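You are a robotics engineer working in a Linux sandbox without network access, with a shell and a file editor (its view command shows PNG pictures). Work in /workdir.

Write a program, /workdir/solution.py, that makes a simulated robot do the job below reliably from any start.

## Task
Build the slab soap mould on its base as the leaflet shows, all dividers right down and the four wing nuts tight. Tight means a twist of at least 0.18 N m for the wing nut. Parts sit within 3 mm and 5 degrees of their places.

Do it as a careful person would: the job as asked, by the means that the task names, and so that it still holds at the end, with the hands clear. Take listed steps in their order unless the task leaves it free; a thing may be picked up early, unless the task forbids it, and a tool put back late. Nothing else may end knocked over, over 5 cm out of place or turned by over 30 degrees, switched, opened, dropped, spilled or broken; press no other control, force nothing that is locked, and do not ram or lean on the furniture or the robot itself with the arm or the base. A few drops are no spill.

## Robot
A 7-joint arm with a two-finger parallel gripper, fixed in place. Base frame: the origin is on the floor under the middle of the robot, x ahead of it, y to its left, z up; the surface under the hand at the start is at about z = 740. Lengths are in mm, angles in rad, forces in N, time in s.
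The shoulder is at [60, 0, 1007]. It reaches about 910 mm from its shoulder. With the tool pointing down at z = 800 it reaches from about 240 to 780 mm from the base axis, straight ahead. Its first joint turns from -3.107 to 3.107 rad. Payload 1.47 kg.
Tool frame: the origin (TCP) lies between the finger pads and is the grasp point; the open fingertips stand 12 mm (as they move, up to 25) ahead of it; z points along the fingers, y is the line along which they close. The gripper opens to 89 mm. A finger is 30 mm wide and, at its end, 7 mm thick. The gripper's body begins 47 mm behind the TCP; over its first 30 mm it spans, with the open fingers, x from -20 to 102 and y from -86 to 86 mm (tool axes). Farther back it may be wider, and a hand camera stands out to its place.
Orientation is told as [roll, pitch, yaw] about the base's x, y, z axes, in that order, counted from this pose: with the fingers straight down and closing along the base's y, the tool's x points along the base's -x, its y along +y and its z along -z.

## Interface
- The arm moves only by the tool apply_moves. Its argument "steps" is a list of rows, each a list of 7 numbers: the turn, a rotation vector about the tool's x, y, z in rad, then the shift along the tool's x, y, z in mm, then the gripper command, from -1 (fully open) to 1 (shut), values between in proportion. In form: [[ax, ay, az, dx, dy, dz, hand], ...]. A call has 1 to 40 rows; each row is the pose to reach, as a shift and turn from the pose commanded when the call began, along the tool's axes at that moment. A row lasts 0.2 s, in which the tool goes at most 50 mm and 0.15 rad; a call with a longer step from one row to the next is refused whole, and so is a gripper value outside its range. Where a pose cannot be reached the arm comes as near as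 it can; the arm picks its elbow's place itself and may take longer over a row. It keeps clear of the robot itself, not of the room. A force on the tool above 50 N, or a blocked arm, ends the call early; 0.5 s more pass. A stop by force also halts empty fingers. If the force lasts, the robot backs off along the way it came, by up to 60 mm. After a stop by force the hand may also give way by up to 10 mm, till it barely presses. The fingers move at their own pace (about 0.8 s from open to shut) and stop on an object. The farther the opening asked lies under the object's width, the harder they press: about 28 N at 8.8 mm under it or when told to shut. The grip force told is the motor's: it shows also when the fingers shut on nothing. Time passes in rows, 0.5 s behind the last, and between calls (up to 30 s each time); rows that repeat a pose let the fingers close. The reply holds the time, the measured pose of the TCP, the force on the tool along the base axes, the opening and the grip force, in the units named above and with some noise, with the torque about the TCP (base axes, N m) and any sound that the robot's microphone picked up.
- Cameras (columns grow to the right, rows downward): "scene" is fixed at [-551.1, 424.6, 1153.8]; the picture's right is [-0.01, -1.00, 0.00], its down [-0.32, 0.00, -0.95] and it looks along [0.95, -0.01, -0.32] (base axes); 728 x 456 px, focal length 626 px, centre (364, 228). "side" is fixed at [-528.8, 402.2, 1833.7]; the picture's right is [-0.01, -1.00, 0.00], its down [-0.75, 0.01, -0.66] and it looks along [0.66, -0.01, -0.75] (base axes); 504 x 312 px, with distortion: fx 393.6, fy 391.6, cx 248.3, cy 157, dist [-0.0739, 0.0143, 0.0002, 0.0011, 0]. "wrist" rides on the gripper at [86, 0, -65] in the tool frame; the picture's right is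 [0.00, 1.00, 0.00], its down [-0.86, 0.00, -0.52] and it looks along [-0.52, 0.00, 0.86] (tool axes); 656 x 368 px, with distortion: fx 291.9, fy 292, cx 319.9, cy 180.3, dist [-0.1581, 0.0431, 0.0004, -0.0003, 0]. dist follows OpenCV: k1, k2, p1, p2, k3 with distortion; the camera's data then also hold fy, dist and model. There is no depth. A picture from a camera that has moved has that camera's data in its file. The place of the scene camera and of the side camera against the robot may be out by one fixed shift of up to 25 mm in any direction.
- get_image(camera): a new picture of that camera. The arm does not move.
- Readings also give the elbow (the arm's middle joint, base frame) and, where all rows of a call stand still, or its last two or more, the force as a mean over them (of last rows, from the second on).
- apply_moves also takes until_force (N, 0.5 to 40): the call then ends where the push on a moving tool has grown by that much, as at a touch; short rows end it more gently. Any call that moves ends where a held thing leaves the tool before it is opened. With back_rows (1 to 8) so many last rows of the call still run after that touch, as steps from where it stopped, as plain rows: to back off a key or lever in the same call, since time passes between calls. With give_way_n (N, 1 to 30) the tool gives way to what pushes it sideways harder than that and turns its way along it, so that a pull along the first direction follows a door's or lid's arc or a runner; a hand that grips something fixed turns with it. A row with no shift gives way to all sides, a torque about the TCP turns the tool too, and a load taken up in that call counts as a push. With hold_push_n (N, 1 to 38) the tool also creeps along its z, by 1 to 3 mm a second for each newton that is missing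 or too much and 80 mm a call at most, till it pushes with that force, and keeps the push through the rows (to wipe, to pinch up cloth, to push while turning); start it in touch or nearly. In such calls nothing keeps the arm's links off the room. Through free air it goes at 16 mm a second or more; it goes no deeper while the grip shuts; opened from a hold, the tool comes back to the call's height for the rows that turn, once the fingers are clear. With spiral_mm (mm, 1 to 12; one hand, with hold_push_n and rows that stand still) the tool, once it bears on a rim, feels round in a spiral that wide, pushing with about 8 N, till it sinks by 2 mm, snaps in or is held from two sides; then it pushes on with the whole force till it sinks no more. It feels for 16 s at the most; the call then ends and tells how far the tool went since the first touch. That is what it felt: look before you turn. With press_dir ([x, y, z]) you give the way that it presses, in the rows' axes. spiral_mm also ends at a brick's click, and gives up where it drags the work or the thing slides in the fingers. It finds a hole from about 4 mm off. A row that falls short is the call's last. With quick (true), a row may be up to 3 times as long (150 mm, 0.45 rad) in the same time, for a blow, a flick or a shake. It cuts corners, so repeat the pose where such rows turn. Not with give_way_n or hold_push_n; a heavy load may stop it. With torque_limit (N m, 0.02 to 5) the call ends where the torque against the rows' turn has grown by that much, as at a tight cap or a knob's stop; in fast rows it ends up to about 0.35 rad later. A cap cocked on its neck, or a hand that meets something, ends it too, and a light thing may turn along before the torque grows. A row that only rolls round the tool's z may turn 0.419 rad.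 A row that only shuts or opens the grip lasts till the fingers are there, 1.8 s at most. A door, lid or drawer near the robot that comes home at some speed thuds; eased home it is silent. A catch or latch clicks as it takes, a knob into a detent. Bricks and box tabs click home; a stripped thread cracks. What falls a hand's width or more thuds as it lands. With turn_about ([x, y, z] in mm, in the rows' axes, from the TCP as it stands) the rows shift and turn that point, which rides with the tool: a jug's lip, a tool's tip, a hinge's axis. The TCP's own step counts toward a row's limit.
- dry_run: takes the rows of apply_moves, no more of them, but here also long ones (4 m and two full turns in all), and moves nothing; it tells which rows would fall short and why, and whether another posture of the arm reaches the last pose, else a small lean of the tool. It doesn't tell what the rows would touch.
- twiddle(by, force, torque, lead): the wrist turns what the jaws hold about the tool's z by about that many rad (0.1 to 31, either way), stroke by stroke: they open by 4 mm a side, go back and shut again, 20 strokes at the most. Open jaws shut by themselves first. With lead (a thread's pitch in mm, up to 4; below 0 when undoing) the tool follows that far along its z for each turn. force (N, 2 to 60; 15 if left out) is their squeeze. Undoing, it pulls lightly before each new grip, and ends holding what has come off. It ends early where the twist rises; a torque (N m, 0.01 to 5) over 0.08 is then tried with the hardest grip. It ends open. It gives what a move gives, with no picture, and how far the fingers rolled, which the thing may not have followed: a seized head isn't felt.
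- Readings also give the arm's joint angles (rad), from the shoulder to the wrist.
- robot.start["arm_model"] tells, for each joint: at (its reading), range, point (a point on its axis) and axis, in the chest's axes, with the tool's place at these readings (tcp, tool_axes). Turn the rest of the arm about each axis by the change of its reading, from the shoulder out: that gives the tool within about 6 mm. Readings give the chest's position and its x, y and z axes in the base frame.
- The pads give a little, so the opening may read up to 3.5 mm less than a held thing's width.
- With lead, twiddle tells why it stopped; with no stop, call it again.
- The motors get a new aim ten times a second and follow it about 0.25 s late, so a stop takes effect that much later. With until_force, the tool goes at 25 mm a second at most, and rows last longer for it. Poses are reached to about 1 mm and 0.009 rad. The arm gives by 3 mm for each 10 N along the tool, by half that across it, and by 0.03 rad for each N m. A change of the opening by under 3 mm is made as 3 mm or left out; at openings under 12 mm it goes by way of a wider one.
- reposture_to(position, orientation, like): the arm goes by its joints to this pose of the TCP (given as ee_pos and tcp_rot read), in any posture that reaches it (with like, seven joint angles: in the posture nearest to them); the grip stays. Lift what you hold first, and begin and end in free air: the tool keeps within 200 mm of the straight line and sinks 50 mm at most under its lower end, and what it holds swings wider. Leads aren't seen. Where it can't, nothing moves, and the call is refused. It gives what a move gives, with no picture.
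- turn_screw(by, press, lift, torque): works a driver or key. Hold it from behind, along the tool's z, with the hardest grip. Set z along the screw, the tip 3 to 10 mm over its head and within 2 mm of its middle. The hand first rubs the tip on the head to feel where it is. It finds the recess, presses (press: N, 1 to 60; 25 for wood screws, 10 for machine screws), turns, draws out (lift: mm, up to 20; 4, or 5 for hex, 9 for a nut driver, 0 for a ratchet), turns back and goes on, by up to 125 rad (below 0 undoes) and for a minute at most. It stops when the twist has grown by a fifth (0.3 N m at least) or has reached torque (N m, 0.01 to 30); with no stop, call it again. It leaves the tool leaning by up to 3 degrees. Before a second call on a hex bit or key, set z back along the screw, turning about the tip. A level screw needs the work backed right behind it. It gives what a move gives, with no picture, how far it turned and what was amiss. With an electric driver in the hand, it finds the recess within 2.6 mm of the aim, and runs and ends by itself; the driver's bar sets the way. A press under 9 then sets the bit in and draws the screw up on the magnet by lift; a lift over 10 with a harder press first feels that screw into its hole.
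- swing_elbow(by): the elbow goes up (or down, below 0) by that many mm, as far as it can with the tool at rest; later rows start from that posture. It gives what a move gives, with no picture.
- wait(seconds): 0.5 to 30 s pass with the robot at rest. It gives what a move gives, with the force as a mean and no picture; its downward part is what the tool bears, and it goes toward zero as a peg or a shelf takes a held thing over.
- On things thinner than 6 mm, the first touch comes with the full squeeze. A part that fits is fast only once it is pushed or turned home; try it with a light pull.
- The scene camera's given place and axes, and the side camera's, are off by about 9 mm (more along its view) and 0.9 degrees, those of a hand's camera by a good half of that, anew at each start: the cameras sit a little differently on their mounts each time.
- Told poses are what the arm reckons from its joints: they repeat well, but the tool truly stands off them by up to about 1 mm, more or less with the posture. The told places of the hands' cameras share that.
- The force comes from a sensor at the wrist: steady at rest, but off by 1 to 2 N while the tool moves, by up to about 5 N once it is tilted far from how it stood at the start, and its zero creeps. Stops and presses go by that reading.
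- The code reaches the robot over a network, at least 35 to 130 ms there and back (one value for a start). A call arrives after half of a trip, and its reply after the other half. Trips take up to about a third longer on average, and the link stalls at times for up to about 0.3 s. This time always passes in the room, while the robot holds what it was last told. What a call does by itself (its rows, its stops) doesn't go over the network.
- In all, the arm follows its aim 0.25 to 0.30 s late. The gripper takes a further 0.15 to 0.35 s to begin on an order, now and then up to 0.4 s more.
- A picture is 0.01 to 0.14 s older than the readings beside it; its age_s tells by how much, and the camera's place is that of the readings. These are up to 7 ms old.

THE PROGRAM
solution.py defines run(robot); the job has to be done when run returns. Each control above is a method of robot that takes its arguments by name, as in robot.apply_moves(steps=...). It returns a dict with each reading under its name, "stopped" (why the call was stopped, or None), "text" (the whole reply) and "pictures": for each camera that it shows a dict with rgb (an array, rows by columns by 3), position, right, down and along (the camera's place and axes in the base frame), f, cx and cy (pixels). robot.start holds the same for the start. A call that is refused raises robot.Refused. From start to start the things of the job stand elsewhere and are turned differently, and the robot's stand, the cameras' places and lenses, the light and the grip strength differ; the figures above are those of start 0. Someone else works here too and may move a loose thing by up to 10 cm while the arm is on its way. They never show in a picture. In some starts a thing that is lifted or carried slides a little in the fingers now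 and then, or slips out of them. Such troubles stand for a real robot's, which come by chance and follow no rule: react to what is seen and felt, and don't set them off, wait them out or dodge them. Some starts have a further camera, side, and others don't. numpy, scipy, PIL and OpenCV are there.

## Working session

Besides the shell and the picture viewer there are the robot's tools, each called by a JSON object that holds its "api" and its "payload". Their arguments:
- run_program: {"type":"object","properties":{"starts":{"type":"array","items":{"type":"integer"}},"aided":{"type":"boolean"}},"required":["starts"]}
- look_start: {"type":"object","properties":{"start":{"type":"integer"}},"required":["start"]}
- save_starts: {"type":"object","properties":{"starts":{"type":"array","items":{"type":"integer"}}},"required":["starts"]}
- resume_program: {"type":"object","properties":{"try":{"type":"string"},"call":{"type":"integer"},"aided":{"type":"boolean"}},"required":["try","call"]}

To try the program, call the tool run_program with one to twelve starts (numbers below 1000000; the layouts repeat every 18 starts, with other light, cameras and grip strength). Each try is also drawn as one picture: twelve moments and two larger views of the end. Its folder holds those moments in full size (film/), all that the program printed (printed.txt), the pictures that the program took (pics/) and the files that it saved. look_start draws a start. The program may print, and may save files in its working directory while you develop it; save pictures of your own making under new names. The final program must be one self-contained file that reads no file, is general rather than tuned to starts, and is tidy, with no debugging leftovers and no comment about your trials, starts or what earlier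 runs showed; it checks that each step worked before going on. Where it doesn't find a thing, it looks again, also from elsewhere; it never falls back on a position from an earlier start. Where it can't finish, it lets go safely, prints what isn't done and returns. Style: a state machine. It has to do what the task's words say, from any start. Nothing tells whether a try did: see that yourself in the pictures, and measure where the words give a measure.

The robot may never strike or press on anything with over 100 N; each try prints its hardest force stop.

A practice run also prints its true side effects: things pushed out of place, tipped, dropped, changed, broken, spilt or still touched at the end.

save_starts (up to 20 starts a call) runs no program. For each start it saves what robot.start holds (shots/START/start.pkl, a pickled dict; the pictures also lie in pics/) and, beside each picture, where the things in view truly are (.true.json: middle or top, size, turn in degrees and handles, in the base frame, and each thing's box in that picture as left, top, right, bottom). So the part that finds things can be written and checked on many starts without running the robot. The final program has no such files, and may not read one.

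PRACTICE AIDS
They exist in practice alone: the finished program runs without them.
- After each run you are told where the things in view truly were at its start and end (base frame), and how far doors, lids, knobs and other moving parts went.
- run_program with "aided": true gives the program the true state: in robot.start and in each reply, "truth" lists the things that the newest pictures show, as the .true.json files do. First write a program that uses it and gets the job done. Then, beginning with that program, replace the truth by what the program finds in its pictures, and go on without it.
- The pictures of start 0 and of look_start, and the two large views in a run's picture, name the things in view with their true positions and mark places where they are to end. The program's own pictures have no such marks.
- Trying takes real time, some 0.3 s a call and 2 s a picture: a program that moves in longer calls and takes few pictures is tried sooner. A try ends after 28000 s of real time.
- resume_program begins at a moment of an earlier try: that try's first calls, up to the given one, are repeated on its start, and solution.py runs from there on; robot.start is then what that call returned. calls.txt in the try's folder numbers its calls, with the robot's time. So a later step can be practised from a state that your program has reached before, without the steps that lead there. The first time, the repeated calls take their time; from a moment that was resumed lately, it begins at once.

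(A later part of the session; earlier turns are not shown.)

```bash
cd /workdir && cat src/80_job.py
```

```text
# ---------------------------------------------------------------- the job

# Views of the bench: the point looked at, and the camera's distance, bearing and pitch.
SURVEY = [(-300, 230, 440, 90, 0.54), (-130, 200, 420, 0, 0.54), (-260, 260, 420, 0, 0.54),
          (-420, 240, 420, 0, 0.45), (-480, 300, 440, 90, 0.6), (-660, 220, 440, 90, 0.54),
          (-480, 240, 420, 180, 0.54), (-620, 240, 420, 180, 0.54), (-760, 220, 420, 180, 0.54),
          (-900, 220, 440, 180, 0.7)]
# Each further survey looks from other places.
SURVEY_SHIFTS = [(0, 0), (30, -70), (-40, 60), (-60, -40)]
# How much nearer the wall may be than the fixed camera shows it.
WALL_DOUBT = 140.0
# How a part may sit in the fingers as it was taken; and its shift and turn between the pads
# after a far slide and after a slight one.
AS_TAKEN = np.array([1.5, 0.3, 0.3, 0.003, 0.002, 0.003])
AS_SLID = ((4.7, 0.077), (1.4, 0.024))
# After a longer slide than this, a picture no longer tells how the part hangs.
LONGEST_SLIDE = 10.0
# Shifts along and across a part by which it is tried in the mouth of its seat.
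TRIALS = [(0, 0), (0, 0.9), (0, -0.9), (1.3, 0), (-1.3, 0), (1.3, 0.9), (-1.3, -0.9), (1.3, -0.9),
          (-1.3, 0.9), (2.6, 0), (-2.6, 0), (0, 1.8), (0, -1.8)]
RIGHT_DOWN = 2.5
# The fingers turn a nut as a loose fork, which lets the wings lag by a fixed angle.
FORK = 13.0
FORK_LAG = 0.29
THREAD_PITCH = 1.25
THREAD_LENGTH = 8.3
HALF_TURN = math.pi - 1e-3
RUNNING_TORQUE = 0.12
# Of this, about 0.1 N m is the pads' friction on the stud.
FINAL_TORQUE = 0.52
# How often the work on one part may go wrong, and how often it may be planned anew.
MOST_SETBACKS = 9
MOST_CHOICES = 40


class Job:
    """The state machine. Each state does one step and returns the state that follows."""

    def __init__(self, robot):
        self.robot, self.arm = robot, Arm(robot)
        self.scene = self.transfer = self.held = self.views = self.last_fetched = None
        self.last_held = np.eye(4)
        self.surveys = self.progress = self.setbacks = self.choices = self.attempts = 0
        self.doubts = []

    def run(self):
        state = self.orient
        while state:
            state = self.step(state)

    def step(self, state):
        try:
            return state()
        except (Setback, self.robot.Refused) as trouble:
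            print(f"Setback in {state.__name__}: {trouble}")
            self.setbacks += 1
            return self.recover if self.setbacks <= MOST_SETBACKS else self.give_up

    # ---- means that the states share

    def go_to(self, joints, opening):
        """Travels to the posture with the part in hand, the fingers no wider than at either end."""
        arm = self.arm
        if opening < arm.opening:
            arm.set_opening(opening)
        hand = hand_boxes(max(arm.width, 0))
        if self.held:
            kind, held = self.held.kind, inverse(self.transfer.hold)
            sagged = kind.solid.at(held @ pose(z=-min(SAG, kind.size[2] / 2))).grown(-10)
            hand = Boxes.joined([hand, kind.solid.at(held), sagged])
        arm.travel(joints, hand, self.scene.obstacles(self.held))
        if opening > arm.opening:
            arm.set_opening(opening)

    def view_of(self, point, distance, bearing, pitch, opening=WIDEST):
        """A picture of the point, or None if the arm can't get there."""
        tool = aimed_at(point, distance, bearing, pitch)
        joints = best_posture(tool, hand_boxes(opening), self.scene.obstacles(), 12)
        if joints is None:
            return None
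        self.go_to(joints[0], opening)
        return self.arm.picture()

    def circle(self, point, distance, pitch):
        """Pictures of the point from all round, more slanted where the reach calls for it."""
        views = [first_of(self.view_of(point, distance, bearing_of(point) + turn, pitch - slant)
                          for slant in (0, 0.25, 0.5)) for turn in (-2.3, -0.8, 0.8, 2.3)]
        return [view for view in views if view]

    def look_at(self, point, distance):
        """Pictures of the point from all round, and from straight above."""
        above = self.view_of(point, distance, bearing_of(point), 0.54)
        return self.circle(point, distance, 0.1) + ([above] if above else [])

    def tour(self, stations):
        bench = self.scene.bench @ pose(*SURVEY_SHIFTS[self.surveys % len(SURVEY_SHIFTS)])
        views = [self.view_of(place(bench, [x, y, 0]), distance,
                              heading(bench) + math.radians(bearing), pitch)
                 for x, y, distance, bearing, pitch in stations]
        return [view for view in views if view]

    def is_holding(self):
        return self.arm.width > 1.5 and "left the tool" not in (self.arm.stopped or "")

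    def check_held(self):
        if not self.is_holding():
            raise Setback(f"the {self.held.kind.name} has left the fingers")

    def note_released(self):
        if self.held:
            self.held, self.last_held = None, self.arm.tool @ inverse(self.transfer.hold)

    def let_go(self):
        self.note_released()
        self.arm.set_opening(max(self.transfer.grip.width, self.arm.width) + PLAY)
        self.arm.glide(drawn_back(self.arm.aim, LIFT), step=15)

    def note_built(self):
        scene, transfer, part = self.scene, self.transfer, self.transfer.part
        part.frame = scene.target(part.kind, transfer.seat) @ transfer.flip
        part.seat = transfer.seat @ transfer.flip
        scene.loose.remove(part)
        scene.built.append(part)

    def note_unseated(self):
        part = self.scene.built.pop()
        part.seat, part.is_astray = None, True
        self.scene.loose.append(part)

    # ---- finding things

    def orient(self):
        """Finds the bench: roughly from afar, then the wall by it from well to its left."""
        arm = self.arm
        fixed = [View(self.robot.get_image(camera="scene")["pictures"]["scene"], Lens())]
        balance_on_brightest(fixed)
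        bench = find_bench(fixed) @ pose(-WALL_DOUBT)
        shoulder, hand = place(inverse(bench), [SHOULDER, arm.tool[:3, 3]])[:, 0]
        bench = bench @ pose(max(0, shoulder + 250, hand + 50))
        self.scene = Scene(bench)
        views = []
        for station in SURVEY:
            views += self.tour([station])
            if 0 < len(views) < 3:
                balance_on_brightest(views)
                wall = place(inverse(bench), find_bench(views)[:3, 3])[0]
                self.scene = Scene(bench @ pose(wall))
        balance_on_brightest(views)
        self.scene.bench = find_bench(views)
        self.surveys += 1
        self.scene.update(views)
        self.views = views
        return self.calibrate

    def calibrate(self):
        """Learns closely how the camera sits, from near views with the hand turned all round."""
        scene = self.scene
        near = self.circle(place(scene.base.frame, [0, 0, PLATE + 15]), 167, 0.0)
        parts = [part for part in scene.parts if part.kind is not NUT]
        calibrate(parts, self.views + near, (4, 2, 1.2, 1.2))
        return self.choose

    def survey(self):
        """Looks the whole bench over again, and from nearer where a part was last fetched."""
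        views = [] if self.last_fetched is None else self.look_at(self.last_fetched, 320)
        views += self.tour(SURVEY)
        self.surveys += 1
        self.scene.update(views)
        for part in self.scene.loose:
            turn_right_way_up(part, self.last_held)
        return self.choose

    def choose(self):
        scene = self.scene
        kind = scene.due()
        if kind is None:
            return self.finish
        if len(scene.built) > self.progress:
            self.progress, self.setbacks, self.choices = len(scene.built), 0, 0
        self.choices += 1
        if self.choices > MOST_CHOICES:
            return self.give_up
        parts = [part for part in scene.loose if part.kind is kind]
        parts.sort(key=lambda part: -part.middle[2] * part.is_astray)
        if not parts:
            raise Setback(f"no {kind.name} is to be seen")
        self.transfer = (plan_clearing(scene, parts) or plan_transfer(scene, parts)
                         or plan_slide(scene, parts) or plan_drag(scene, parts))
        if self.transfer:
            return self.sight if self.transfer.part.needs_sight else self.approach
        if all(part.is_astray for part in parts):
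            raise Setback(f"there is no way to bring a {kind.name} to its place")
        for part in parts:
            part.is_astray = True
        return self.choose

    def sight(self):
        return self.sight_nut if self.transfer.part.kind is NUT else self.sight_fallen

    def sight_fallen(self):
        """Looks at a fallen part from close by, which tells how it rests."""
        part = self.transfer.part
        views = self.look_at(part.middle, 260)
        if len(views) > 1 and settle(part, views, solids(self.scene.parts, part)) < 0.55:
            raise Setback(f"the {part.kind.name} is not where it was")
        part.needs_sight = False
        return self.choose

    def sight_nut(self):
        """Looks at a nut from close above, which tells how it lies."""
        nut = self.transfer.part
        middle = nut.middle
        for distance, pitch, turn in itertools.product((165, 240), (0.54, 0.8),
                                                       (0, -0.8, 0.8, -1.6, 1.6, -2.4, 2.4)):
            view = self.view_of(middle, distance, bearing_of(middle) + turn, pitch, NUT_OPENING)
            if view:
                seen, overlap = fit_nut(view, middle, self.scene.bench)
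                if overlap < 0.62:
                    break
                nut.frame, nut.needs_sight = seen.frame, False
                return self.choose
        raise Setback("the wing nut is not where it was")

    # ---- fetching a part

    def approach(self):
        arm, scene, transfer, part = self.arm, self.scene, self.transfer, self.transfer.part
        self.go_to(transfer.over_part, transfer.grip.width and transfer.grip.width + PLAY)
        view, before, others = arm.picture(), part.frame, solids(scene.parts, part)
        self.last_fetched = part.middle
        if part.seat is not None:
            is_there = scene.refit_mould([view], NOTHING, on_table(1.5, 0.008))
            transfer.goal = transfer.goal @ inverse(before) @ part.frame
        elif part.kind is NUT:
            is_there = Patch(view, part.frame[:3, 3], scene.bench).overlap(part) > 0.4
        elif part.is_astray:
            is_there = fit([part], [view], others, CLOSELY_PLACED / 3, Creases) > 0.35
        else:
            is_there = fit([part], [view], others, on_table(2, 0.015)) > 0.45
        if not is_there:
            raise Setback(f"the {part.kind.name} is not where it was")
        return self.grasp if transfer.grip.width else self.drag

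    def grasp(self):
        arm, transfer, part, grip = self.arm, self.transfer, self.transfer.part, self.transfer.grip
        tool = part.frame @ grip.tool
        arm.glide(drawn_back(tool, 38))
        arm.glide(tool, step=5, until_force=5)
        if np.linalg.norm(arm.tool[:3, 3] - tool[:3, 3]) > 3 and arm.tool[2, 3] > tool[2, 3] + 2:
            part.spurned.append(grip)
            raise Setback(f"the fingers met something by the {part.kind.name}")
        if part.kind is not NUT and not part.is_astray:
            view = arm.picture()
            if share_of_top(part, [view], [bench_colour(view)]) > 0.1:
                raise Setback(f"the {part.kind.name} is not between the fingers as it should be")
        if grip.feels and not arm.stopped:
            arm.glide(drawn_back(arm.aim, -7), step=1, until_force=2)
        arm.set_opening(0)
        any_hold_does = part.kind is NUT and transfer.seat is None
        if not (self.is_holding() and (any_hold_does or abs(arm.width - grip.width) < 2.5)):
            part.spurned.append(grip)
            raise Setback(f"the fingers missed the {part.kind.name}")
        if part.seat is not None:
            return self.slide
        self.held, self.attempts = part, 0
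        transfer.hold = grip.pinched(inverse(part.frame) @ arm.tool)
        arm.rise(LIFT, step=12)
        self.check_held()
        return self.carry

    def slide(self):
        """Slides the mould along the bench by its near side board."""
        arm, scene, transfer = self.arm, self.scene, self.transfer
        start = arm.tool
        shift = pose(*(transfer.goal - transfer.part.frame)[:3, 3])
        arm.glide(shift @ arm.aim, step=5, until_force=30)
        carry_along(scene.mould, pose(*(arm.tool - start)[:2, 3]) @ scene.base.frame)
        self.let_go()
        if not scene.refit_mould([arm.picture()], NOTHING, on_table(3, 0.03)):
            raise Setback("the mould did not slide as meant")
        return self.choose

    def drag(self):
        """Bears on a fallen part with the shut fingers and drags it along."""
        arm, transfer, part = self.arm, self.transfer, self.transfer.part
        start = part.frame @ transfer.grip.tool
        arm.glide(lifted(start, 25), step=10, until_force=5)
        arm.rise(-40, step=1.5, until_force=4)
        arm.follow([arm.aim] * 4, hold_push_n=7, press_dir=arm.downward)
        arm.glide(transfer.goal @ inverse(part.frame) @ arm.aim, step=4, hold_push_n=7,
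                  press_dir=arm.downward)
        part.frame = pose(*(arm.tool - start)[:2, 3]) @ part.frame
        arm.rise(LIFT, step=15)
        return self.sight

    def carry(self):
        self.go_to(self.transfer.over_goal, 0)
        self.check_held()
        return self.set_down if self.transfer.seat is None else self.align

    def set_down(self):
        """Sets the part down on the bench, or back where it came from."""
        arm, transfer, part = self.arm, self.transfer, self.held
        tool = transfer.goal @ transfer.hold
        if arm.glide(lifted(tool, 8), step=5, until_force=4):
            arm.glide(lifted(tool, -7), step=1.5, until_force=3)
        self.check_held()
        part.frame = transfer.goal
        self.let_go()
        if transfer.goal is transfer.origin:
            return self.survey
        return self.sight if part.kind is NUT or part.is_astray else self.choose

    # ---- building a part in

    def align(self):
        """Measures, in one picture, the part in the hand and the place that it goes to."""
        arm, scene, transfer, part = self.arm, self.scene, self.transfer, self.held
        view = arm.picture()
        part.frame = arm.tool @ inverse(transfer.hold)
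        if part.kind is not NUT:
            self.refit_held(view)
        if not scene.refit_mould([view], part.solid, on_table(1.5, 0.008)):
            raise Setback("the mould is not where it was")
        self.attempts += 1
        return self.start_thread if part.kind is NUT else self.enter

    def refit_held(self, view):
        """Learns how the part sits in the fingers, in which it may have slid."""
        part = self.held
        slid = Part(part.kind, part.frame)
        part.is_held = slid.is_held = True
        across = abs(self.transfer.grip.tool[:3, 1])
        marks = Edges if across[1] > 0.9 else Creases
        far, slight = (np.r_[0.3 + shift * (1 - across), 0.003 + turn * across]
                       for shift, turn in AS_SLID)
        share = fit([part], [view], NOTHING, slight if part.is_astray else AS_TAKEN, marks)
        fit([slid], [view], NOTHING, far, marks)
        slid_share = fit([slid], [view], NOTHING, slight, marks)
        part.is_held = False
        has_slid = slid_share > share + 0.2
        if max(share, slid_share) < 0.35 or (
                has_slid and np.linalg.norm(slid.middle - part.middle) > LONGEST_SLIDE):
            raise Setback(f"the {part.kind.name} has slid too far in the fingers")
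        if has_slid:
            part.frame = slid.frame
        self.transfer.hold = inverse(part.frame) @ self.arm.tool

    def seated_tool(self, along=0.0, across=0.0):
        transfer = self.transfer
        target = self.scene.target(transfer.part.kind, transfer.seat)
        return target @ pose(along, across) @ transfer.flip @ transfer.hold

    def try_again(self, trouble, most=3):
        """Draws the part out to where it is measured anew, up to so many attempts in one grip."""
        height = self.seated_tool()[2, 3] + self.scene.entry(self.held.kind) + HOVER
        self.arm.rise(height - self.arm.aim[2, 3], step=6)
        self.check_held()
        if self.attempts >= most:
            raise Setback(trouble)
        return self.align

    def ease_down(self, level):
        """Lowers the part lightly, yielding to what pushes it aside. Tells if it got there."""
        arm, unloaded = self.arm, self.arm.force
        for _ in range(5):
            if arm.rise(level - arm.aim[2, 3], step=1.5, until_force=1.8):
                return True
            aside = (arm.force - unloaded)[:2]
            if np.linalg.norm(aside) < 0.4:
                break
            arm.glide(pose(*0.6 * unit(aside), 1.5) @ arm.aim)
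        return False

    def enter(self):
        """Tries the part in the mouth of its seat, here and there, until it goes in.

        If it touches well before the mouth, it has slid down in the fingers by that much.
        """
        arm, transfer, kind = self.arm, self.transfer, self.held.kind
        entry = self.scene.entry(kind)
        for trial in TRIALS:
            seated = self.seated_tool(*trial)
            arm.glide(lifted(seated, max(entry + 18, arm.aim[2, 3] - seated[2, 3])), step=5)
            if not (arm.glide(lifted(seated, entry + 12), step=3, until_force=3)
                    and arm.creep(lifted(seated, entry + 9), step=3, until_force=3)):
                transfer.hold = lifted(transfer.hold, arm.tool[2, 3] - seated[2, 3] - entry)
                break
            if self.ease_down(seated[2, 3] + entry - 8):
                return self.insert
            self.check_held()
        return self.try_again(f"the {kind.name} does not enter its seat")

    def push_down(self, level, forces, lowest=-10):
        """Pushes down until something bears, harder if that is over the level. Tells how far."""
        arm = self.arm
        for force in forces:
            arm.rise(level + lowest - arm.aim[2, 3], step=3, until_force=force)
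            if arm.tool[2, 3] < level + RIGHT_DOWN:
                break
        return arm.tool[2, 3] - level

    def insert(self):
        """Pushes the part home. If it stops early, it may have slid in the fingers."""
        kind = self.held.kind
        level, short = self.seated_tool()[2, 3], self.transfer.grip.short
        height = self.push_down(level, (7, 12), short or -10)
        self.check_held()
        if height > SAG + 5:
            return self.try_again(f"the {kind.name} does not go down", 1)
        self.let_go()
        self.note_built()
        self.scene.refit_mould([self.arm.picture()], NOTHING, on_table(1.5, 0.008))
        return self.press if abs(height) > RIGHT_DOWN or kind in DIVIDERS else self.choose

    def press(self):
        """Presses on the part that was built in last, which shows that it is right down."""
        arm, part = self.arm, self.scene.built[-1]
        presses = leaning_grips([(0, 0, part.kind.size[2], QUARTER, 0)], PITCHES[:3])
        for grip, over_part in Planner(self.scene, part).takings(presses):
            tool = part.frame @ grip.tool
            self.go_to(over_part, 0)
            arm.glide(lifted(tool, 20), step=10, until_force=6)
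            height = self.push_down(tool[2, 3], (6, 20))
            arm.rise(LIFT, step=15)
            if abs(height) > RIGHT_DOWN:
                self.note_unseated()
                raise Setback(f"the {part.kind.name} is not right down in its seat")
            break
        return self.choose

    # ---- screwing a nut on

    def start_thread(self):
        """Lets the nut slide onto its stud, turns it into the thread and tries it with a pull."""
        arm = self.arm
        seated, entry = self.seated_tool(), self.scene.entry(NUT)
        on_stud = seated[2, 3] + entry - 4
        arm.glide(lifted(seated, entry + 4), step=5, until_force=4)
        arm.rise(-17, step=1.5, until_force=3)
        if arm.tool[2, 3] > on_stud:
            arm.follow([arm.aim] * 2, hold_push_n=5, spiral_mm=4, press_dir=arm.downward)
        self.check_held()
        if arm.tool[2, 3] < on_stud and apart(arm.tool, seated) < 5.5:
            arm.roll(HALF_TURN, 0.2, hold_push_n=4)
            if not arm.rise(7, step=1.0, until_force=4):
                self.held, self.attempts = None, 0
                arm.set_opening(NUT_OPENING)
                arm.rise(seated[2, 3] + THREAD_LENGTH - arm.aim[2, 3])
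                return self.run_down
        return self.try_again("the wing nut does not go on its stud")

    def rolled(self):
        """How far the hand has turned from where it began on this nut."""
        return wrap(heading(self.seated_tool()) - heading(self.arm.tool) - 1.8) + 1.8

    def regrip(self, roll, opening):
        """Opens the fingers, turns them by the angle and closes them round the wings again."""
        arm = self.arm
        arm.set_opening(NUT_OPENING)
        arm.roll(roll, 0.4)
        arm.set_opening(opening)

    def run_down(self):
        """Turns the nut on by half a turn, unless it comes to bear."""
        self.attempts += 1
        if self.attempts > 24:
            raise Setback("the wing nut does not come down")
        self.regrip(-HALF_TURN if self.rolled() > 2.6 else 0.0, FORK)
        is_free = self.arm.roll(min(math.pi - self.rolled(), HALF_TURN), 0.3, THREAD_PITCH,
                                torque_limit=RUNNING_TORQUE)
        return self.run_down if is_free else self.tighten

    def tighten(self):
        arm = self.arm
        self.regrip(-FORK_LAG, 0)
        if arm.roll(1.1, 0.05, THREAD_PITCH, torque_limit=FINAL_TORQUE):
            return self.run_down
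        if self.attempts * THREAD_PITCH / 2 < THREAD_LENGTH - 3:
            self.doubts.append("a wing nut jams before it is down")
        arm.set_opening(NUT_OPENING)
        arm.rise(LIFT, step=15)
        self.note_built()
        return self.choose

    # ---- the end, and getting out of trouble

    def finish(self):
        self.withdraw()
        print("Not done: " + ", ".join(self.doubts) if self.doubts else "The mould is built.")
        return None

    def withdraw(self):
        """Opens the fingers a little if they are shut, and lifts them clear of the bench."""
        arm = self.arm
        self.note_released()
        arm.set_opening(arm.opening or arm.width + PLAY)
        if arm.tool[2, 3] < TABLE + 200:
            arm.rise(TABLE + 200 - arm.tool[2, 3], step=10, until_force=15)

    def recover(self):
        """Puts back what is still in the hand, and looks again."""
        transfer = self.transfer
        self.arm.rest(1.0)
        if self.held and self.is_holding():
            transfer.goal, transfer.over_goal = transfer.origin, transfer.over_part
            transfer.seat = None
            return self.carry
        self.withdraw()
        return self.survey if self.scene and self.scene.base else self.orient

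    def give_up(self):
        """Lowers what is in the hand until it rests, lets go and tells what is left undone."""
        arm = self.arm
        try:
            if self.held and self.is_holding():
                arm.rise(TABLE - arm.tool[2, 3], step=5, until_force=4)
            self.withdraw()
        except self.robot.Refused as trouble:
            print(f"The hand could not be withdrawn: {trouble}")
        built = [part.kind for part in self.scene.built] if self.scene else []
        undone = [f"{len(seats) - built.count(kind)} x {kind.name}"
                  for kind, seats in SEATS.items() if built.count(kind) < len(seats)]
        print("Not done:", ", ".join(undone + self.doubts))
        return None


def run(robot):
    Job(robot).run()
```

```bash
cd /workdir && cat src/00_head.py src/10_geometry.py src/30_parts.py src/55_nuts.py
```

```text
"""Builds the slab soap mould: boards, dividers, clamp bars and wing nuts.

Lengths are in mm and angles in rad. A pose is a 4 x 4 matrix in the robot's base frame.
A part's own frame has its origin in the middle of its underside, x along its length,
z up and, for the boards, the grooves on +y.
"""
import heapq
import itertools
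import math

import cv2
import numpy as np
from scipy import ndimage, optimize
from scipy.spatial.transform import Rotation

TABLE = 740.0
UP = np.array([0.0, 0.0, 1.0])


class Setback(Exception):
    """A step did not work; it may be tried again."""


def first_of(results):
    """The first of the results that is not None, or None."""
    return next((result for result in results if result is not None), None)


# ---------------------------------------------------------------- geometry

def spin(vector):
    """Rotation matrix of a rotation vector."""
    return cv2.Rodrigues(np.asarray(vector, float))[0]


def spin_of(matrix):
    """Rotation vector of a rotation matrix or of a pose."""
    return Rotation.from_matrix(matrix[..., :3, :3]).as_rotvec()


def pose(x=0.0, y=0.0, z=0.0, yaw=0.0, pitch=0.0, roll=0.0):
    out = np.eye(4)
    out[:3, :3] = spin([0, 0, yaw]) @ spin([0, pitch, 0]) @ spin([roll, 0, 0])
    out[:3, 3] = x, y, z
    return out


def nudge(six):
    """Pose of a shift and a rotation vector."""
    out = np.eye(4)
    out[:3, :3] = spin(six[3:])
    out[:3, 3] = six[:3]
    return out


def inverse(frame):
    return np.linalg.inv(frame)


def place(frame, points):
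    return np.asarray(points, float) @ frame[:3, :3].T + frame[:3, 3]


def lifted(frame, height):
    return pose(z=height) @ frame


def heading(frame):
    return math.atan2(frame[1, 0], frame[0, 0])


def wrap(angle, period=2 * math.pi):
    return (angle + period / 2) % period - period / 2


def apart(a, b):
    """Level distance between two poses."""
    return float(np.linalg.norm(a[:2, 3] - b[:2, 3]))


def unit(vectors):
    return vectors / np.maximum(np.linalg.norm(vectors, axis=-1, keepdims=True), 1e-9)


class Boxes:
    """A set of boxes: their poses, half sizes and a skin that is laid round each."""

    def __init__(self, frames, halves, skins=0.0):
        self.frames = np.asarray(frames, float).reshape(-1, 4, 4)
        self.halves = np.asarray(halves, float).reshape(-1, 3)
        self.skins = np.zeros(len(self.halves)) + skins

    @classmethod
    def spanning(cls, *spans):
        """Boxes along the axes, each given as (x0, x1, y0, y1, z0, z1)."""
        spans = np.array(spans, float).reshape(-1, 3, 2)
        return cls([pose(*middle) for middle in spans.mean(2)], abs(np.diff(spans)) / 2)

    @classmethod
    def joined(cls, sets):
        sets = [cls([], []), *sets]
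        return cls(*(np.concatenate([getattr(s, name) for s in sets])
                     for name in ("frames", "halves", "skins")))

    def at(self, frames):
        """The set as carried by one pose, or a copy of it for each of several poses."""
        frames = np.reshape(frames, (-1, 1, 4, 4))
        count = len(frames)
        return Boxes(frames @ self.frames, np.tile(self.halves, (count, 1)),
                     np.tile(self.skins, count))

    def grown(self, skin):
        return Boxes(self.frames, self.halves, self.skins + skin)

    def gaps(self, others, enough=80.0):
        """For each box, a lower bound of its distance from all the others."""
        out = np.full(len(self.halves), enough)
        local = np.einsum("mji,nmj->nmi", others.frames[:, :3, :3],
                          self.frames[:, None, :3, 3] - others.frames[None, :, :3, 3])
        rough = np.linalg.norm(np.maximum(abs(local) - others.halves, 0), axis=2)
        rough -= (np.linalg.norm(self.halves, axis=1) + self.skins)[:, None] + others.skins
        i, j = np.nonzero(rough < enough)
        turn = np.einsum("kji,kjl->kil", self.frames[i, :3, :3], others.frames[j, :3, :3])
        mine = (abs(np.einsum("kil,kl->ki", turn, local[i, j])) - self.halves[i]
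                - np.einsum("kil,kl->ki", abs(turn), others.halves[j]))
        theirs = (abs(local[i, j]) - others.halves[j]
                  - np.einsum("kil,ki->kl", abs(turn), self.halves[i]))
        gap = np.maximum(*(np.linalg.norm(np.maximum(g, 0), axis=1) + np.minimum(g.max(1), 0)
                           for g in (mine, theirs)))
        near = np.flatnonzero(gap < 3)
        turn, mine, theirs = turn[near], self.halves[i[near]], others.halves[j[near]]
        axes = unit(np.cross(np.eye(3)[:, None], turn.transpose(0, 2, 1)[:, None]) + 1e-6)
        axes = axes.reshape(-1, 9, 3)
        skew = (abs(axes @ turn @ local[i[near], j[near], :, None]) - abs(axes) @ mine[..., None]
                - abs(axes @ turn) @ theirs[..., None])
        gap[near] = np.maximum(gap[near], skew.max((1, 2)))
        np.minimum.at(out, i, gap - self.skins[i] - others.skins[j])
        return out

    def hide(self, eye, points):
        """Which of the points a box hides from the eye."""
        turn = self.frames[:, :3, :3]
        start = np.einsum("mji,mj->mi", turn, eye - self.frames[:, :3, 3])
        way = np.einsum("mji,nj->nmi", turn, points - eye)
        way[abs(way) < 1e-9] = 1e-9
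        reach = (self.halves + self.skins[:, None]) * np.sign(way)
        enter, leave = ((-reach - start) / way).max(2), ((reach - start) / way).min(2)
        return ((enter < leave) & (enter < 1) & (leave > 0)).any(1)


NOTHING = Boxes([], [])


# ---------------------------------------------------------------- the parts

class Material:
    """How a material looks.

    The tint weighs red, green and blue so that a top face outshines what lies round it.
    The hue is the logarithms of its red and of its blue over its green.
    """

    def __init__(self, tint, hue):
        self.tint, self.hue = np.float32(tint), np.float32(hue)


PALE = Material((0.34, 0.33, 0.33), (0.02, -0.02))
WOOD = Material((0.7, 0.0, -0.7), (0.42, -0.76))
DARK_WOOD = Material((1.2, -1.4, -0.3), (0.65, -0.65))
GREEN = Material((-1.0, 2.0, -1.0), (-0.49, -0.45))

PLATE = 21.5
STUD_TOP = 103.0
STUDS = [(x, y) for y in (-90.0, 90.0) for x in (-134.0, 134.0)]
CROSS_GROOVES = (-66.0, -22.0, 22.0, 66.0)
LONG_GROOVES = (-27.0, 27.0)
END_GROOVE = 114.0
RACK_FLOOR = 6.0
# The share of the rack that holds one divider, in that divider's frame.
RACK_SLOT = Boxes.spanning((-62, 62, -15, 15, -RACK_FLOOR, 0),
                           (-57, -38, -15, 15, 0, 14), (38, 57, -15, 15, 0, 14))


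class Kind:
    """A kind of part: its solid, and points along the rims of its top faces.

    A rim is (start, end, drop, sheer): the face lies to its left and the wall under it is drop
    deep. A sheer rim looks the same as its wall.
    """

    def __init__(self, name, size, material, spans, rims, spacing=4.0):
        self.name, self.size, self.material = name, np.array(size, float), material
        self.solid = Boxes.spanning(*spans)
        rows = []
        for start, end, drop, sheer in rims:
            way = np.subtract(end, start)
            length = np.linalg.norm(way)
            count = max(round(length / spacing), 2 if length > 3.5 else 1)
            margin = min(1.5, length * 0.4) if count > 1 else length / 2
            rows += [(start + way * along / length, np.cross(UP, way) / length, drop, sheer)
                     for along in np.linspace(margin, length - margin, count)]
        self.points, self.inward, self.drops, self.sheer = map(np.array, zip(*rows))


def rims_round(outline, height, drop):
    corners = np.c_[np.array(outline, float), np.full(len(outline), height)]
    return [(start, end, drop, False) for start, end in zip(corners, np.roll(corners, -1, 0))]


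def oblong(x0, x1, width):
    return [(x0, -width / 2), (x1, -width / 2), (x1, width / 2), (x0, width / 2)]


def hole(x, diameter):
    angles = -np.arange(12) * math.pi / 6
    return np.c_[np.cos(angles), np.sin(angles)] * diameter / 2 / math.cos(math.pi / 12) + (x, 0)


def board_kind(name, length, thick, grooves, depth, holes):
    outline = oblong(-length / 2, length / 2, thick)
    for x, width in sorted(grooves, reverse=True):
        outline[-1:-1] = [(x + width / 2, thick / 2), (x + width / 2, thick / 2 - depth),
                          (x - width / 2, thick / 2 - depth), (x - width / 2, thick / 2)]
    rims = [rim for line in [outline] + [hole(x, 9) for x in holes]
            for rim in rims_round(line, 50, 50)]
    solid = [(-length / 2, length / 2, -thick / 2, thick / 2, 0, 50)]
    return Kind(name, (length, thick, 50), WOOD, solid, rims)


def divider_kind(name, length, tab, slots, material):
    cuts = sorted([-length / 2, length / 2, -tab / 2, tab / 2]
                  + [x + side for x in slots for side in (-3.5, 3.5)])
    tops = [(a, b, 46) for a, b in zip(cuts[::2], cuts[1::2])] + [(3 - tab / 2, tab / 2 - 3, 66)]
    rims = [rim for a, b, z in tops for rim in rims_round(oblong(a, b, 4), z, z)[::2]]
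    for side in (-1, 1):
        ends = [(side * length / 2, 46, 46)] + [(x - side * 2.5, 45, 22) for x in slots]
        rims += [((x, -2 * side, z), (x, 2 * side, z), drop, True) for x, z, drop in ends]
    solid = [(-length / 2, length / 2, -2, 2, 0, 44.5), (-tab / 2, tab / 2, -2, 2, 44.5, 66)]
    return Kind(name, (length, 4, 66), material, solid, rims, spacing=3.0)


BASE = Kind("base", (314, 210, PLATE), PALE,
            [(-158, 158, -106, 106, 0, PLATE)]
            + [(x - 4, x + 4, y - 4, y + 4, PLATE, STUD_TOP) for x, y in STUDS],
            rims_round(oblong(-157, 157, 210), PLATE, PLATE), spacing=6.0)
SIDE = board_kind("side board", 308, 22,
                  [(x, 5) for x in CROSS_GROOVES] + [(-END_GROOVE, 13), (END_GROOVE, 13)],
                  5, (-134, 134))
END = board_kind("end board", 166, 12, [(x, 5) for x in LONG_GROOVES], 4, ())
LONG = divider_kind("long divider", 222, 26, CROSS_GROOVES, GREEN)
CROSS = divider_kind("cross divider", 166, 30, (), PALE)
DIVIDERS = (LONG, CROSS)
BAR = Kind("clamp bar", (210, 40, 15), DARK_WOOD, [(-105, 105, -20, 20, 0, 15)],
           [rim for line in (oblong(-105, 105, 40), hole(-90, 10), hole(90, 10))
            for rim in rims_round(line, 15, 15)])
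NUT = Kind("wing nut", (39, 4, 20), PALE,
           [(-8, 8, -8, 8, 0, 10), (-19.5, -7.5, -2, 2, 2, 20), (7.5, 19.5, -2, 2, 2, 20)],
           rims_round(hole(0, 15.6)[::-1], 10, 0) + rims_round(hole(0, 8.2), 10, 0))


class Part:
    """One part: where it is, the grips that failed on it, and its seat once it is built in.

    A part is astray if it has fallen, or stands where none of the usual grips reaches it.
    """

    def __init__(self, kind, frame, is_astray=False):
        self.kind, self.frame, self.is_astray, self.seat = kind, frame, is_astray, None
        self.spurned, self.is_held = [], False
        self.needs_sight = is_astray or kind is NUT

    @property
    def middle(self):
        return place(self.frame, UP * self.kind.size[2] / 2)

    @property
    def solid(self):
        return self.kind.solid.at(self.frame)


def solids(parts, but=None):
    return Boxes.joined(part.solid for part in parts if part is not but)


def carry_along(parts, frame):
    """Moves the first part to the pose, and the others with it."""
    move = frame @ inverse(parts[0].frame)
    for part in parts:
        part.frame = move @ part.frame


# ---------------------------------------------------------------- finding the nuts

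WING = [(7, 9), (11.5, 18.7), (15.7, 19.8), (19.5, 16.5), (19.5, 12), (11.5, 3.5), (7.5, 1.5)]
NUT_PIECES = [np.array([(side * x, y, z) for x, z in WING for y in (-2, 2)]) for side in (-1, 1)]
NUT_PIECES.append(np.array([(x, y, z) for x, y in hole(0, 15.4) for z in (0, 10)]))
# How a nut rests on the bench: on its foot, on its side, or tipped over onto both wings.
UPRIGHT = np.eye(4)
LYING = pose(0, 10, 8, roll=math.pi / 2)
TIPPED = pose(0, 7.9, 12.05, roll=math.pi / 2 + 0.55)
RESTS = (UPRIGHT, LYING, TIPPED)


def greyness(view):
    """For each pixel, from 0 for the bench's blue to 1 for bare metal."""
    red, green, blue = np.moveaxis(cv2.GaussianBlur(view.light, (0, 0), 0.6) + 0.003, -1, 0)
    bench = np.median((red / blue)[bench_colour(view)])
    grey = np.clip(1.7 * (red / blue - bench) / (1 - bench) - 0.2, 0, 1)
    return np.where((red > 1.6 * blue) | (green > 1.35 * np.maximum(red, blue)), np.nan, grey)


class Patch:
    """The bench round a point as one view shows it, to be compared with the outline of a nut."""

    CELL, HALF = 0.4, 54.0

    def __init__(self, view, point, bench):
        self.frame = bench @ pose(*place(inverse(bench), point)[:2])
        self.eye = place(inverse(self.frame), view.eye)
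        grid = level_grid(self.frame, -self.HALF, self.HALF, -self.HALF, self.HALF, self.CELL)
        self.grey = view.at(greyness(view), grid)
        x, y, _ = np.moveaxis(place(inverse(bench), grid), -1, 0)
        self.known = np.isfinite(self.grey) & (x < -3) & (y > 2)
        self.evidence = np.float32(np.where(self.known, self.grey - 0.4, 0))

    def outline(self, frame):
        """How much of each cell a nut hides, at a pose in the patch's frame."""
        mask = np.zeros(self.grey.shape, np.uint8)
        for piece in NUT_PIECES:
            way = place(frame, piece) - self.eye
            shadow = (self.eye[:2] - way[:, :2] * self.eye[2] / way[:, 2:] + self.HALF) / self.CELL
            cv2.fillConvexPoly(mask, cv2.convexHull(np.int32(16 * shadow)), 255, cv2.LINE_AA, 4)
        return np.float32(mask) / 255

    def misfit(self, guess, rest):
        return -(self.outline(pose(*guess[:2], 0, guess[2]) @ rest) * self.evidence).sum()

    def best_for(self, rest):
        """(misfit, pose) of the nut that fits best among those that rest in the given way."""
        starts, shift = [], int(26 / self.CELL)
        for yaw in np.arange(0, math.pi if rest is UPRIGHT else 2 * math.pi, 0.21):
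            template = self.outline(pose(yaw=yaw) @ rest)[shift:-shift, shift:-shift]
            scores = cv2.matchTemplate(self.evidence, template, cv2.TM_CCORR)
            _, best, _, spot = cv2.minMaxLoc(scores)
            starts.append((best, *((np.array(spot) - shift) * self.CELL), yaw))
        start = np.array(max(starts)[1:])
        options = {"initial_simplex": np.vstack([start, start + np.diag([1, 1, 0.08])]),
                   "xatol": 0.01, "fatol": 1}
        result = optimize.minimize(self.misfit, start, (rest,), "Nelder-Mead", options=options)
        return result.fun, self.frame @ pose(*result.x[:2], 0, result.x[2]) @ rest

    def overlap(self, nut):
        """How well the nut explains what is seen round it, from 0 to 1."""
        model = self.outline(inverse(self.frame) @ nut.frame)
        gaps = cv2.distanceTransform(np.uint8(model < 0.5), cv2.DIST_L2, 3) * self.CELL
        model, grey = (image[self.known & (gaps < 5)] for image in (model, self.grey))
        return float(np.minimum(model, grey).sum() / (np.maximum(model, grey).sum() + 200))


def fit_nut(view, point, bench):
    """The nut that best explains the picture round a point, and how well it does."""
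    for _ in range(3):
        patch = Patch(view, point, bench)
        nut = Part(NUT, min(map(patch.best_for, RESTS), key=lambda pair: pair[0])[1])
        point = place(nut.frame, [0, 0, 10])
        if apart(pose(*point), patch.frame) < 15:
            break
    return nut, patch.overlap(nut)


def find_nuts(count, views, bench, known):
    """Looks for up to so many nuts on the bench, outside the known boxes."""
    cell = 2.0
    grid = level_grid(bench, -BENCH_SPAN, -4, 4, BENCH_DEPTH - 140, cell, 8.0)
    seen = (view.at(greyness(view), grid, view.cover(known.grown(2))) for view in views)
    grey = np.nan_to_num(blend(views, seen, grid)) > 0.45
    labels, blobs = ndimage.label(ndimage.binary_dilation(grey, iterations=2))
    rated = []
    for label in range(1, blobs + 1):
        points = grid[grey & (labels == label)]
        if 90 < len(points) * cell ** 2 < 900 and np.ptp(points, axis=0).max() < 65:
            middle = points.mean(0)
            showing = [view for view in views if view.shows(view.project(middle), 15)
                       and unit(view.eye - middle)[2] > 0.8
                       and not Boxes.joined([known, view.hand]).hide(view.eye, middle[None])[0]]
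            showing.sort(key=lambda view: unit(middle - view.eye)[2])
            fits = [fit_nut(view, middle, bench) for view in showing[:2]]
            rated += sorted(fits, key=lambda pair: -pair[1])[:1]
    nuts = []
    for nut, overlap in sorted(rated, key=lambda pair: -pair[1]):
        if overlap > 0.58 and all(apart(nut.frame, other.frame) > 20 for other in nuts):
            nuts.append(nut)
    return nuts[:count]


def rest_of(nut):
    return min(RESTS, key=lambda rest: abs(rest[2, 2] - nut.frame[2, 2]))
```

```bash
cd /workdir && cat src/60_arm.py src/70_scene.py
```

```text
# ---------------------------------------------------------------- moving the arm

def best_posture(tools, hand, obstacles, room):
    """Joint angles for a row of tool poses, all with one swing of the elbow, or None."""
    best, best_worth = None, -math.inf
    for swing in SWINGS:
        joints, reached = postures(tools, swing)
        if not reached.all() or abs(np.diff(joints, axis=0)).max(initial=0) > 2.5:
            continue
        gap = clearance(joints, hand, obstacles).min()
        worth = min(gap, 30) - 10 * abs(swing) - 60 * max(abs(joints[:, 6]).max() - 2.7, 0)
        if gap >= room and worth > best_worth:
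            best, best_worth = joints, worth
        if best_worth > 29:
            break
    return best


def waypoints(start, goal):
    """Postures by way of which the arm may get from start to goal, and the toll for each.

    The cheapest are low and between the two ends, from where a part would not fall far.
    """
    ends = links([start, goal])[:, 7]
    detours = [(rise, 0, 0) for rise in (25, 50, 85, 120)]
    detours += [(30, 0.25, 0), (60, 0.25, 0), (100, 0.25, 0), (120, 0.5, 0)]
    detours += [(35, 0, 20), (60, 0, 40), (120, 0, 80), (200, 0, 120), (60, 0, 160)]
    tools = [pose(*((other - tool)[:2, 3] * share + unit(SHOULDER[:2] - tool[:2, 3]) * back), rise)
             @ tool for tool, other in (ends, ends[::-1]) for rise, share, back in detours]
    near_ends, reached = solve_joints(np.array(tools), np.repeat([start, goal], len(detours), 0))
    swung = [start + [first, -share * start[1], third, 0, 0, 0, 0]
             for first, share, third in ((0.4, 0, 0), (0, 0, 0.7), (0.3, 0.5, 0.5))]
    upright = [[first, 0, bearing - first, 1.6, 0, 1.54, roll]
               for bearing in np.linspace(-0.4, 1.7, 8) for roll in (start[6], goal[6])
               for first in (start[0], bearing)]
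    nodes = np.concatenate([near_ends[reached], swung, upright])
    tolls = np.full(len(nodes), 700.0)
    tolls[:reached.sum()] = 40 + (np.array(2 * detours) @ [1.5, 0, 3])[reached]
    return nodes, tolls


def scattered(start, goal):
    """Postures strewn round both ends of a route, for when no orderly one leads through."""
    offsets = np.random.default_rng(0).normal(size=(150, 7)) * [0.3, 0.3, 0.4, 0.4, 0.6, 0.5, 0.6]
    nodes = np.tile([start, (start + goal) / 2, goal], (50, 1)) + offsets - [0, 0.2, 0, 0, 0, 0, 0]
    return nodes, np.full(len(nodes), 300.0)


def route_length(a, b):
    return np.linalg.norm((a - b) * [500, 500, 200, 350, 150, 200, 110], axis=-1)


def plan_route(start, goal, hand, obstacles, room, sources=(waypoints,)):
    """Joint waypoints from start to goal that keep away from the obstacles, or None."""
    ends = np.array([start, goal])
    end_gaps = clearance(ends, hand, obstacles)

    def is_free(a, b):
        joints = np.linspace(a, b, int(route_length(a, b) / 15) + 2)
        needed = (end_gaps - 2 + 0.15 * route_length(joints[:, None], ends)).min(1)
        return (clearance(joints, hand, obstacles) >= np.minimum(needed, room)).all()

    if is_free(start, goal):
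        return [goal]
    nodes, tolls = map(np.concatenate, zip(*(source(start, goal) for source in sources)))
    clear = ((nodes > LOWEST + 0.1) & (nodes < HIGHEST - 0.1)).all(1)
    clear &= clearance(nodes, hand, obstacles) > 12
    nodes, tolls = np.concatenate([ends, nodes[clear]]), np.r_[0, 0, tolls[clear]]
    queue, done = [(0.0, 0.0, [0])], set()
    while queue:
        _, cost, path = heapq.heappop(queue)
        here = path[-1]
        if here in done or (here and not is_free(nodes[path[-2]], nodes[here])):
            continue
        if here == 1:
            return list(nodes[path[1:]])
        done.add(here)
        for k in set(range(len(nodes))) - done:
            so_far = cost + route_length(nodes[here], nodes[k]) + tolls[k]
            heapq.heappush(queue, (so_far + route_length(nodes[k], goal), so_far, path + [k]))
    return None


class Arm:
    """The robot's controls in terms of poses, with its newest readings."""

    def __init__(self, robot):
        self.robot = robot
        self.lens = Lens()
        self.read(robot.start)
        self.aim = self.tool
        self.opening = self.width

    def read(self, reply):
        roll, pitch, yaw = reply["tcp_rot"]
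        self.tool = pose(*reply["ee_pos"], yaw, pitch, roll) @ FINGERS_DOWN
        self.joints = np.array(reply["joint angles"])
        self.force, self.torque = np.array(reply["ft_force"]), np.array(reply["torque"])
        self.width, self.stopped = reply["grip_width"], reply["stopped"]

    @property
    def downward(self):
        """The way down, in the tool's axes."""
        return (-self.aim[2, :3]).tolist()

    def follow(self, poses, **options):
        """Takes the tool through the poses, a row each. Tells whether it got to the end."""
        shut = min(max(1 - 2 * self.opening / WIDEST, -1), 1)
        shifts = [inverse(self.aim) @ frame for frame in poses]
        rows = [[*map(float, spin_of(shift)), *map(float, shift[:3, 3]), shut] for shift in shifts]
        self.read(self.robot.apply_moves(steps=rows, **options))
        start, self.aim = self.aim, poses[-1]
        if self.stopped and "until_force" in options:
            way = unit(self.aim[:3, 3] - start[:3, 3])
            self.aim = pose(*(way * (way @ (self.tool[:3, 3] - self.aim[:3, 3])))) @ self.aim
        elif self.stopped or "hold_push_n" in options:
            self.aim = self.tool
        return self.is_on_aim(12, 0.04) and not self.stopped

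    def is_on_aim(self, shift, turn):
        """Whether the tool stands so near its aim; if not, its pose counts as the aim."""
        miss = inverse(self.aim) @ self.tool
        if np.linalg.norm(miss[:3, 3]) > shift or np.linalg.norm(spin_of(miss)) > turn:
            self.aim = self.tool
            return False
        return True

    def glide(self, goal, step=25.0, turn=0.12, **options):
        """Takes the tool to the goal along a straight line."""
        shift = inverse(self.aim) @ goal
        six = np.r_[shift[:3, 3], spin_of(shift)]
        count = int(max(np.linalg.norm(six[:3]) / step, np.linalg.norm(six[3:]) / turn)) + 1
        poses = [self.aim @ nudge(six * k / count) for k in range(1, count + 1)]
        return all(self.follow(poses[k:k + 40], **options) for k in range(0, count, 40))

    def creep(self, goal, **options):
        """Glides to the goal, making up for how the tool now stands off its aim."""
        return self.glide(goal @ inverse(self.tool) @ self.aim, **options)

    def rise(self, height, **options):
        return self.glide(lifted(self.aim, height), **options)

    def roll(self, angle, step, lead=0.0, **options):
        """Turns the tool about its own axis, clockwise for a positive angle, like a screw."""
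        count = int(abs(angle) / step) + 1
        angles = np.arange(1, count + 1) * angle / count
        return self.follow([self.aim @ pose(z=lead * a / (2 * math.pi), yaw=a) for a in angles],
                           **options)

    def set_opening(self, opening):
        self.opening = opening
        self.follow([self.aim] * 2)

    def travel(self, goal, hand, obstacles):
        """Goes to the goal's joint angles round the obstacles."""
        route = (plan_route(self.joints, goal, hand, obstacles, 30)
                 or plan_route(self.joints, goal, hand, obstacles, 12)
                 or plan_route(self.joints, goal, hand, obstacles, 8, (waypoints, scattered)))
        if route is None:
            raise Setback("no clear way for the arm")
        for start, end in zip([self.joints] + route, route):
            count = int(abs(end - start)[:6].max() / 0.9) + 1
            for here, there in itertools.pairwise(np.linspace(start, end, count + 1)):
                try:
                    self.repose(there)
                except self.robot.Refused:
                    self.trace(here, there)

    def trace(self, start, end):
        """Takes the tool along the way that it has between two postures."""
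        count = int(abs(end - start) @ [25, 25, 25, 20, 10, 10, 8]) + 1
        poses = list(links(np.linspace(start, end, count + 1)[1:])[:, 7])
        if not all(self.follow(poses[k:k + 20]) for k in range(0, count, 20)):
            raise Setback("the arm could not follow its way")

    def repose(self, joints):
        goal = links(joints)[0, 7]
        angles = Rotation.from_matrix((goal @ FINGERS_DOWN)[:3, :3]).as_euler("xyz")
        self.read(self.robot.reposture_to(position=goal[:3, 3].tolist(),
                                          orientation=angles.tolist(), like=joints.tolist()))
        self.aim = self.tool if self.stopped else goal
        if self.stopped:
            raise Setback(f"the arm was stopped on its way ({self.stopped})")

    def rest(self, seconds=0.5):
        self.read(self.robot.wait(seconds=seconds))

    def picture(self):
        self.rest()
        self.is_on_aim(1.6, 0.012)
        picture = self.robot.get_image(camera="wrist")["pictures"]["wrist"]
        return View(picture, self.lens, self.tool, max(self.width, 0))


# ---------------------------------------------------------------- the scene

QUARTER = math.pi / 2
# The leaflet's steps: each kind of part with its seats in the base's frame.
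SEATS = {SIDE: [pose(0, -90, PLATE), pose(0, 90, PLATE, math.pi)],
         END: [pose(side * END_GROOVE, 0, PLATE, side * QUARTER) for side in (-1, 1)],
         LONG: [pose(0, y, PLATE) for y in LONG_GROOVES],
         CROSS: [pose(x, 0, PLATE, QUARTER) for x in CROSS_GROOVES],
         BAR: [pose(x, 0, PLATE + 50, QUARTER) for x in (-134, 134)],
         NUT: [pose(x, y, PLATE + 65) for x, y in STUDS]}
HANDLED = (SIDE, END, LONG, CROSS, BAR)
# The kind whose grooves take a part's ends; the other parts go on the studs.
GUIDES = {END: SIDE, LONG: END, CROSS: SIDE}
PLAY_SPREAD = on_table(0.6, 0.003)
# The column under the shoulder and the pole of the robot's stand.
STAND = Boxes.spanning((0, 120, -60, 60, 0, 920), (-135, -85, 110, 160, 0, 2000))


def reach_to(frame):
    return apart(frame, pose(*SHOULDER))


def bearing_of(point):
    return math.atan2(point[1] - SHOULDER[1], point[0] - SHOULDER[0])


class Scene:
    """What is known of the bench and of the things on it."""

    def __init__(self, bench):
        self.bench = bench
        self.rack = self.leaflet = NOTHING
        self.clutter = Boxes.spanning((-2500, 0, 0, BENCH_DEPTH, 0, 150),
                                      (-2500, 0, 250, BENCH_DEPTH, 0, 275)).at(bench)
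        self.base = None
        self.loose, self.built = [], []

    @property
    def mould(self):
        return [self.base, *self.built] if self.base else []

    @property
    def parts(self):
        return self.mould + self.loose

    def update(self, views):
        """Finds the mould, the loose parts and the other things anew in views of the bench."""
        area = (self.bench, -BENCH_SPAN, 0, -40, 560)
        is_untouched = self.base is None
        if is_untouched:
            self.base = find_base(views, area)
            self.bench = find_bench(views)
        else:
            self.find_mould(views, area)
        before, self.loose = self.loose, []
        for kind in HANDLED:
            if self.free_seats(kind):
                near = (self.bench, -560, 0, -20, 560) if kind in DIVIDERS else area
                self.loose += find_parts(kind, len(self.free_seats(kind)), views, near, self.parts)
        if not is_untouched:
            self.find_disturbed(views, before)
        slots = [part.frame for part in self.loose if part.kind in DIVIDERS and not part.is_astray]
        self.rack = Boxes.joined([self.rack, RACK_SLOT.at(slots)])
        known = Boxes.joined([solids(self.parts), self.rack])
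        self.leaflet, self.clutter = other_things(views, self.bench, known)
        known = Boxes.joined([known, self.leaflet, self.clutter])
        self.loose += find_nuts(len(self.free_seats(NUT)), views, self.bench, known)
        for part, earlier in itertools.product(self.loose, before):
            if apart(part.frame, earlier.frame) < 8:
                part.spurned = earlier.spurned

    def find_disturbed(self, views, before):
        """Keeps the parts that truly stand as they were laid out, and looks for the others."""
        doubtful = [part for part in self.loose
                    if fit([Part(part.kind, part.frame)], views, solids(self.parts, part),
                           CLOSELY_PLACED / 15, Creases) < 0.7]
        self.loose = [part for part in self.loose if part not in doubtful]
        for kind in HANDLED:
            missing = len(self.free_seats(kind)) - sum(part.kind is kind for part in self.loose)
            guesses = [part.frame for part in doubtful + before if part.kind is kind]
            self.loose += find_fallen(kind, missing, views, self.bench, self.parts, self.leaflet,
                                      guesses)

    def find_mould(self, views, area):
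        """Looks for the mould where it was, and then all over the area."""
        home = self.base.frame
        for guess in [self.base, *candidates(BASE, 3, views, area)]:
            turn = wrap(heading(guess.frame) - heading(home), math.pi)
            carry_along(self.mould, pose(*guess.frame[:2, 3], home[2, 3], heading(home) + turn))
            if self.refit_mould(views, NOTHING, on_table(5, 0.02)):
                return
        carry_along(self.mould, home)
        raise Setback("the mould is not to be seen")

    def refit_mould(self, views, others, spread):
        """Fits the mould as a whole, then each part within its play. Tells if it is there."""
        for part in self.built:
            part.frame = self.base.frame @ part.seat
        fit(self.mould, views, others, spread)
        for part in self.mould:
            fit([part], views, Boxes.joined([others, solids(self.mould, part)]), PLAY_SPREAD)
        return fit(self.mould, views, others, PLAY_SPREAD / 10) > 0.5

    def obstacles(self, but=None, sunk=0.0):
        """All that the arm has to avoid; the clutter, whose height is a bound, can be sunk."""
        room = Boxes.spanning((WALL_GAP, 500, -1500, 1200, -800, 1500),
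                              (-2500, 500, BENCH_DEPTH, 1200, -800, 1500),
                              (-2500, 0, -3, BENCH_DEPTH, -200, 0)).at(self.bench)
        return Boxes.joined([room, STAND, self.rack, self.leaflet, self.clutter.at(pose(z=-sunk)),
                             solids(self.parts, but)])

    def things(self, but):
        """All that is on the bench, but for some parts."""
        return Boxes.joined([self.rack, self.leaflet, self.clutter,
                             solids(part for part in self.parts if part not in but)])

    def room_at(self, boxes, frames, but, extra=NOTHING):
        """For each pose of the boxes, their gap to the bench's edges and to the things on it."""
        others = Boxes.joined([self.things(but), extra])
        placed = boxes.at(frames)
        local = inverse(self.bench) @ placed.frames
        extent = np.einsum("nij,nj->ni", abs(local[:, :2, :3]), placed.halves)
        gaps = [placed.gaps(others), -local[:, 0, 3] - extent[:, 0], local[:, 1, 3] - extent[:, 1]]
        return np.min(gaps, 0).reshape(len(frames), -1).min(1)

    def free_seats(self, kind):
        """The seats for a kind of part that are not yet taken, the nearest first."""
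        taken = [part.seat for part in self.built if part.kind is kind]
        free = [seat for seat in SEATS[kind] if all(apart(seat, other) > 1 for other in taken)]
        return sorted(free, key=lambda seat: reach_to(self.base.frame @ seat))

    def due(self):
        """The kind of part that is to be built in next, or None."""
        return next((kind for kind in SEATS if self.free_seats(kind)), None)

    def guides(self, kind):
        return [part for part in self.built if part.kind is GUIDES.get(kind)]

    def target(self, kind, seat):
        """Pose that a part has to take in its seat, going by the parts that guide it."""
        guides = self.guides(kind)
        if not guides:
            return self.base.frame @ seat
        ends = []
        for end in place(seat, [(-kind.size[0] / 2, 0, 0), (kind.size[0] / 2, 0, 0)]):
            guide = min(guides, key=lambda part: np.linalg.norm(part.seat[:3, 3] - end))
            ends.append(place(guide.frame @ inverse(guide.seat), end))
        along = ends[1] - ends[0]
        return pose(*np.mean(ends, 0), math.atan2(along[1], along[0]))

    def entry(self, kind):
        """How high over its seat a part first meets what guides it."""
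        return 50.0 if kind in GUIDES else STUD_TOP - SEATS[kind][0][2, 3]
```

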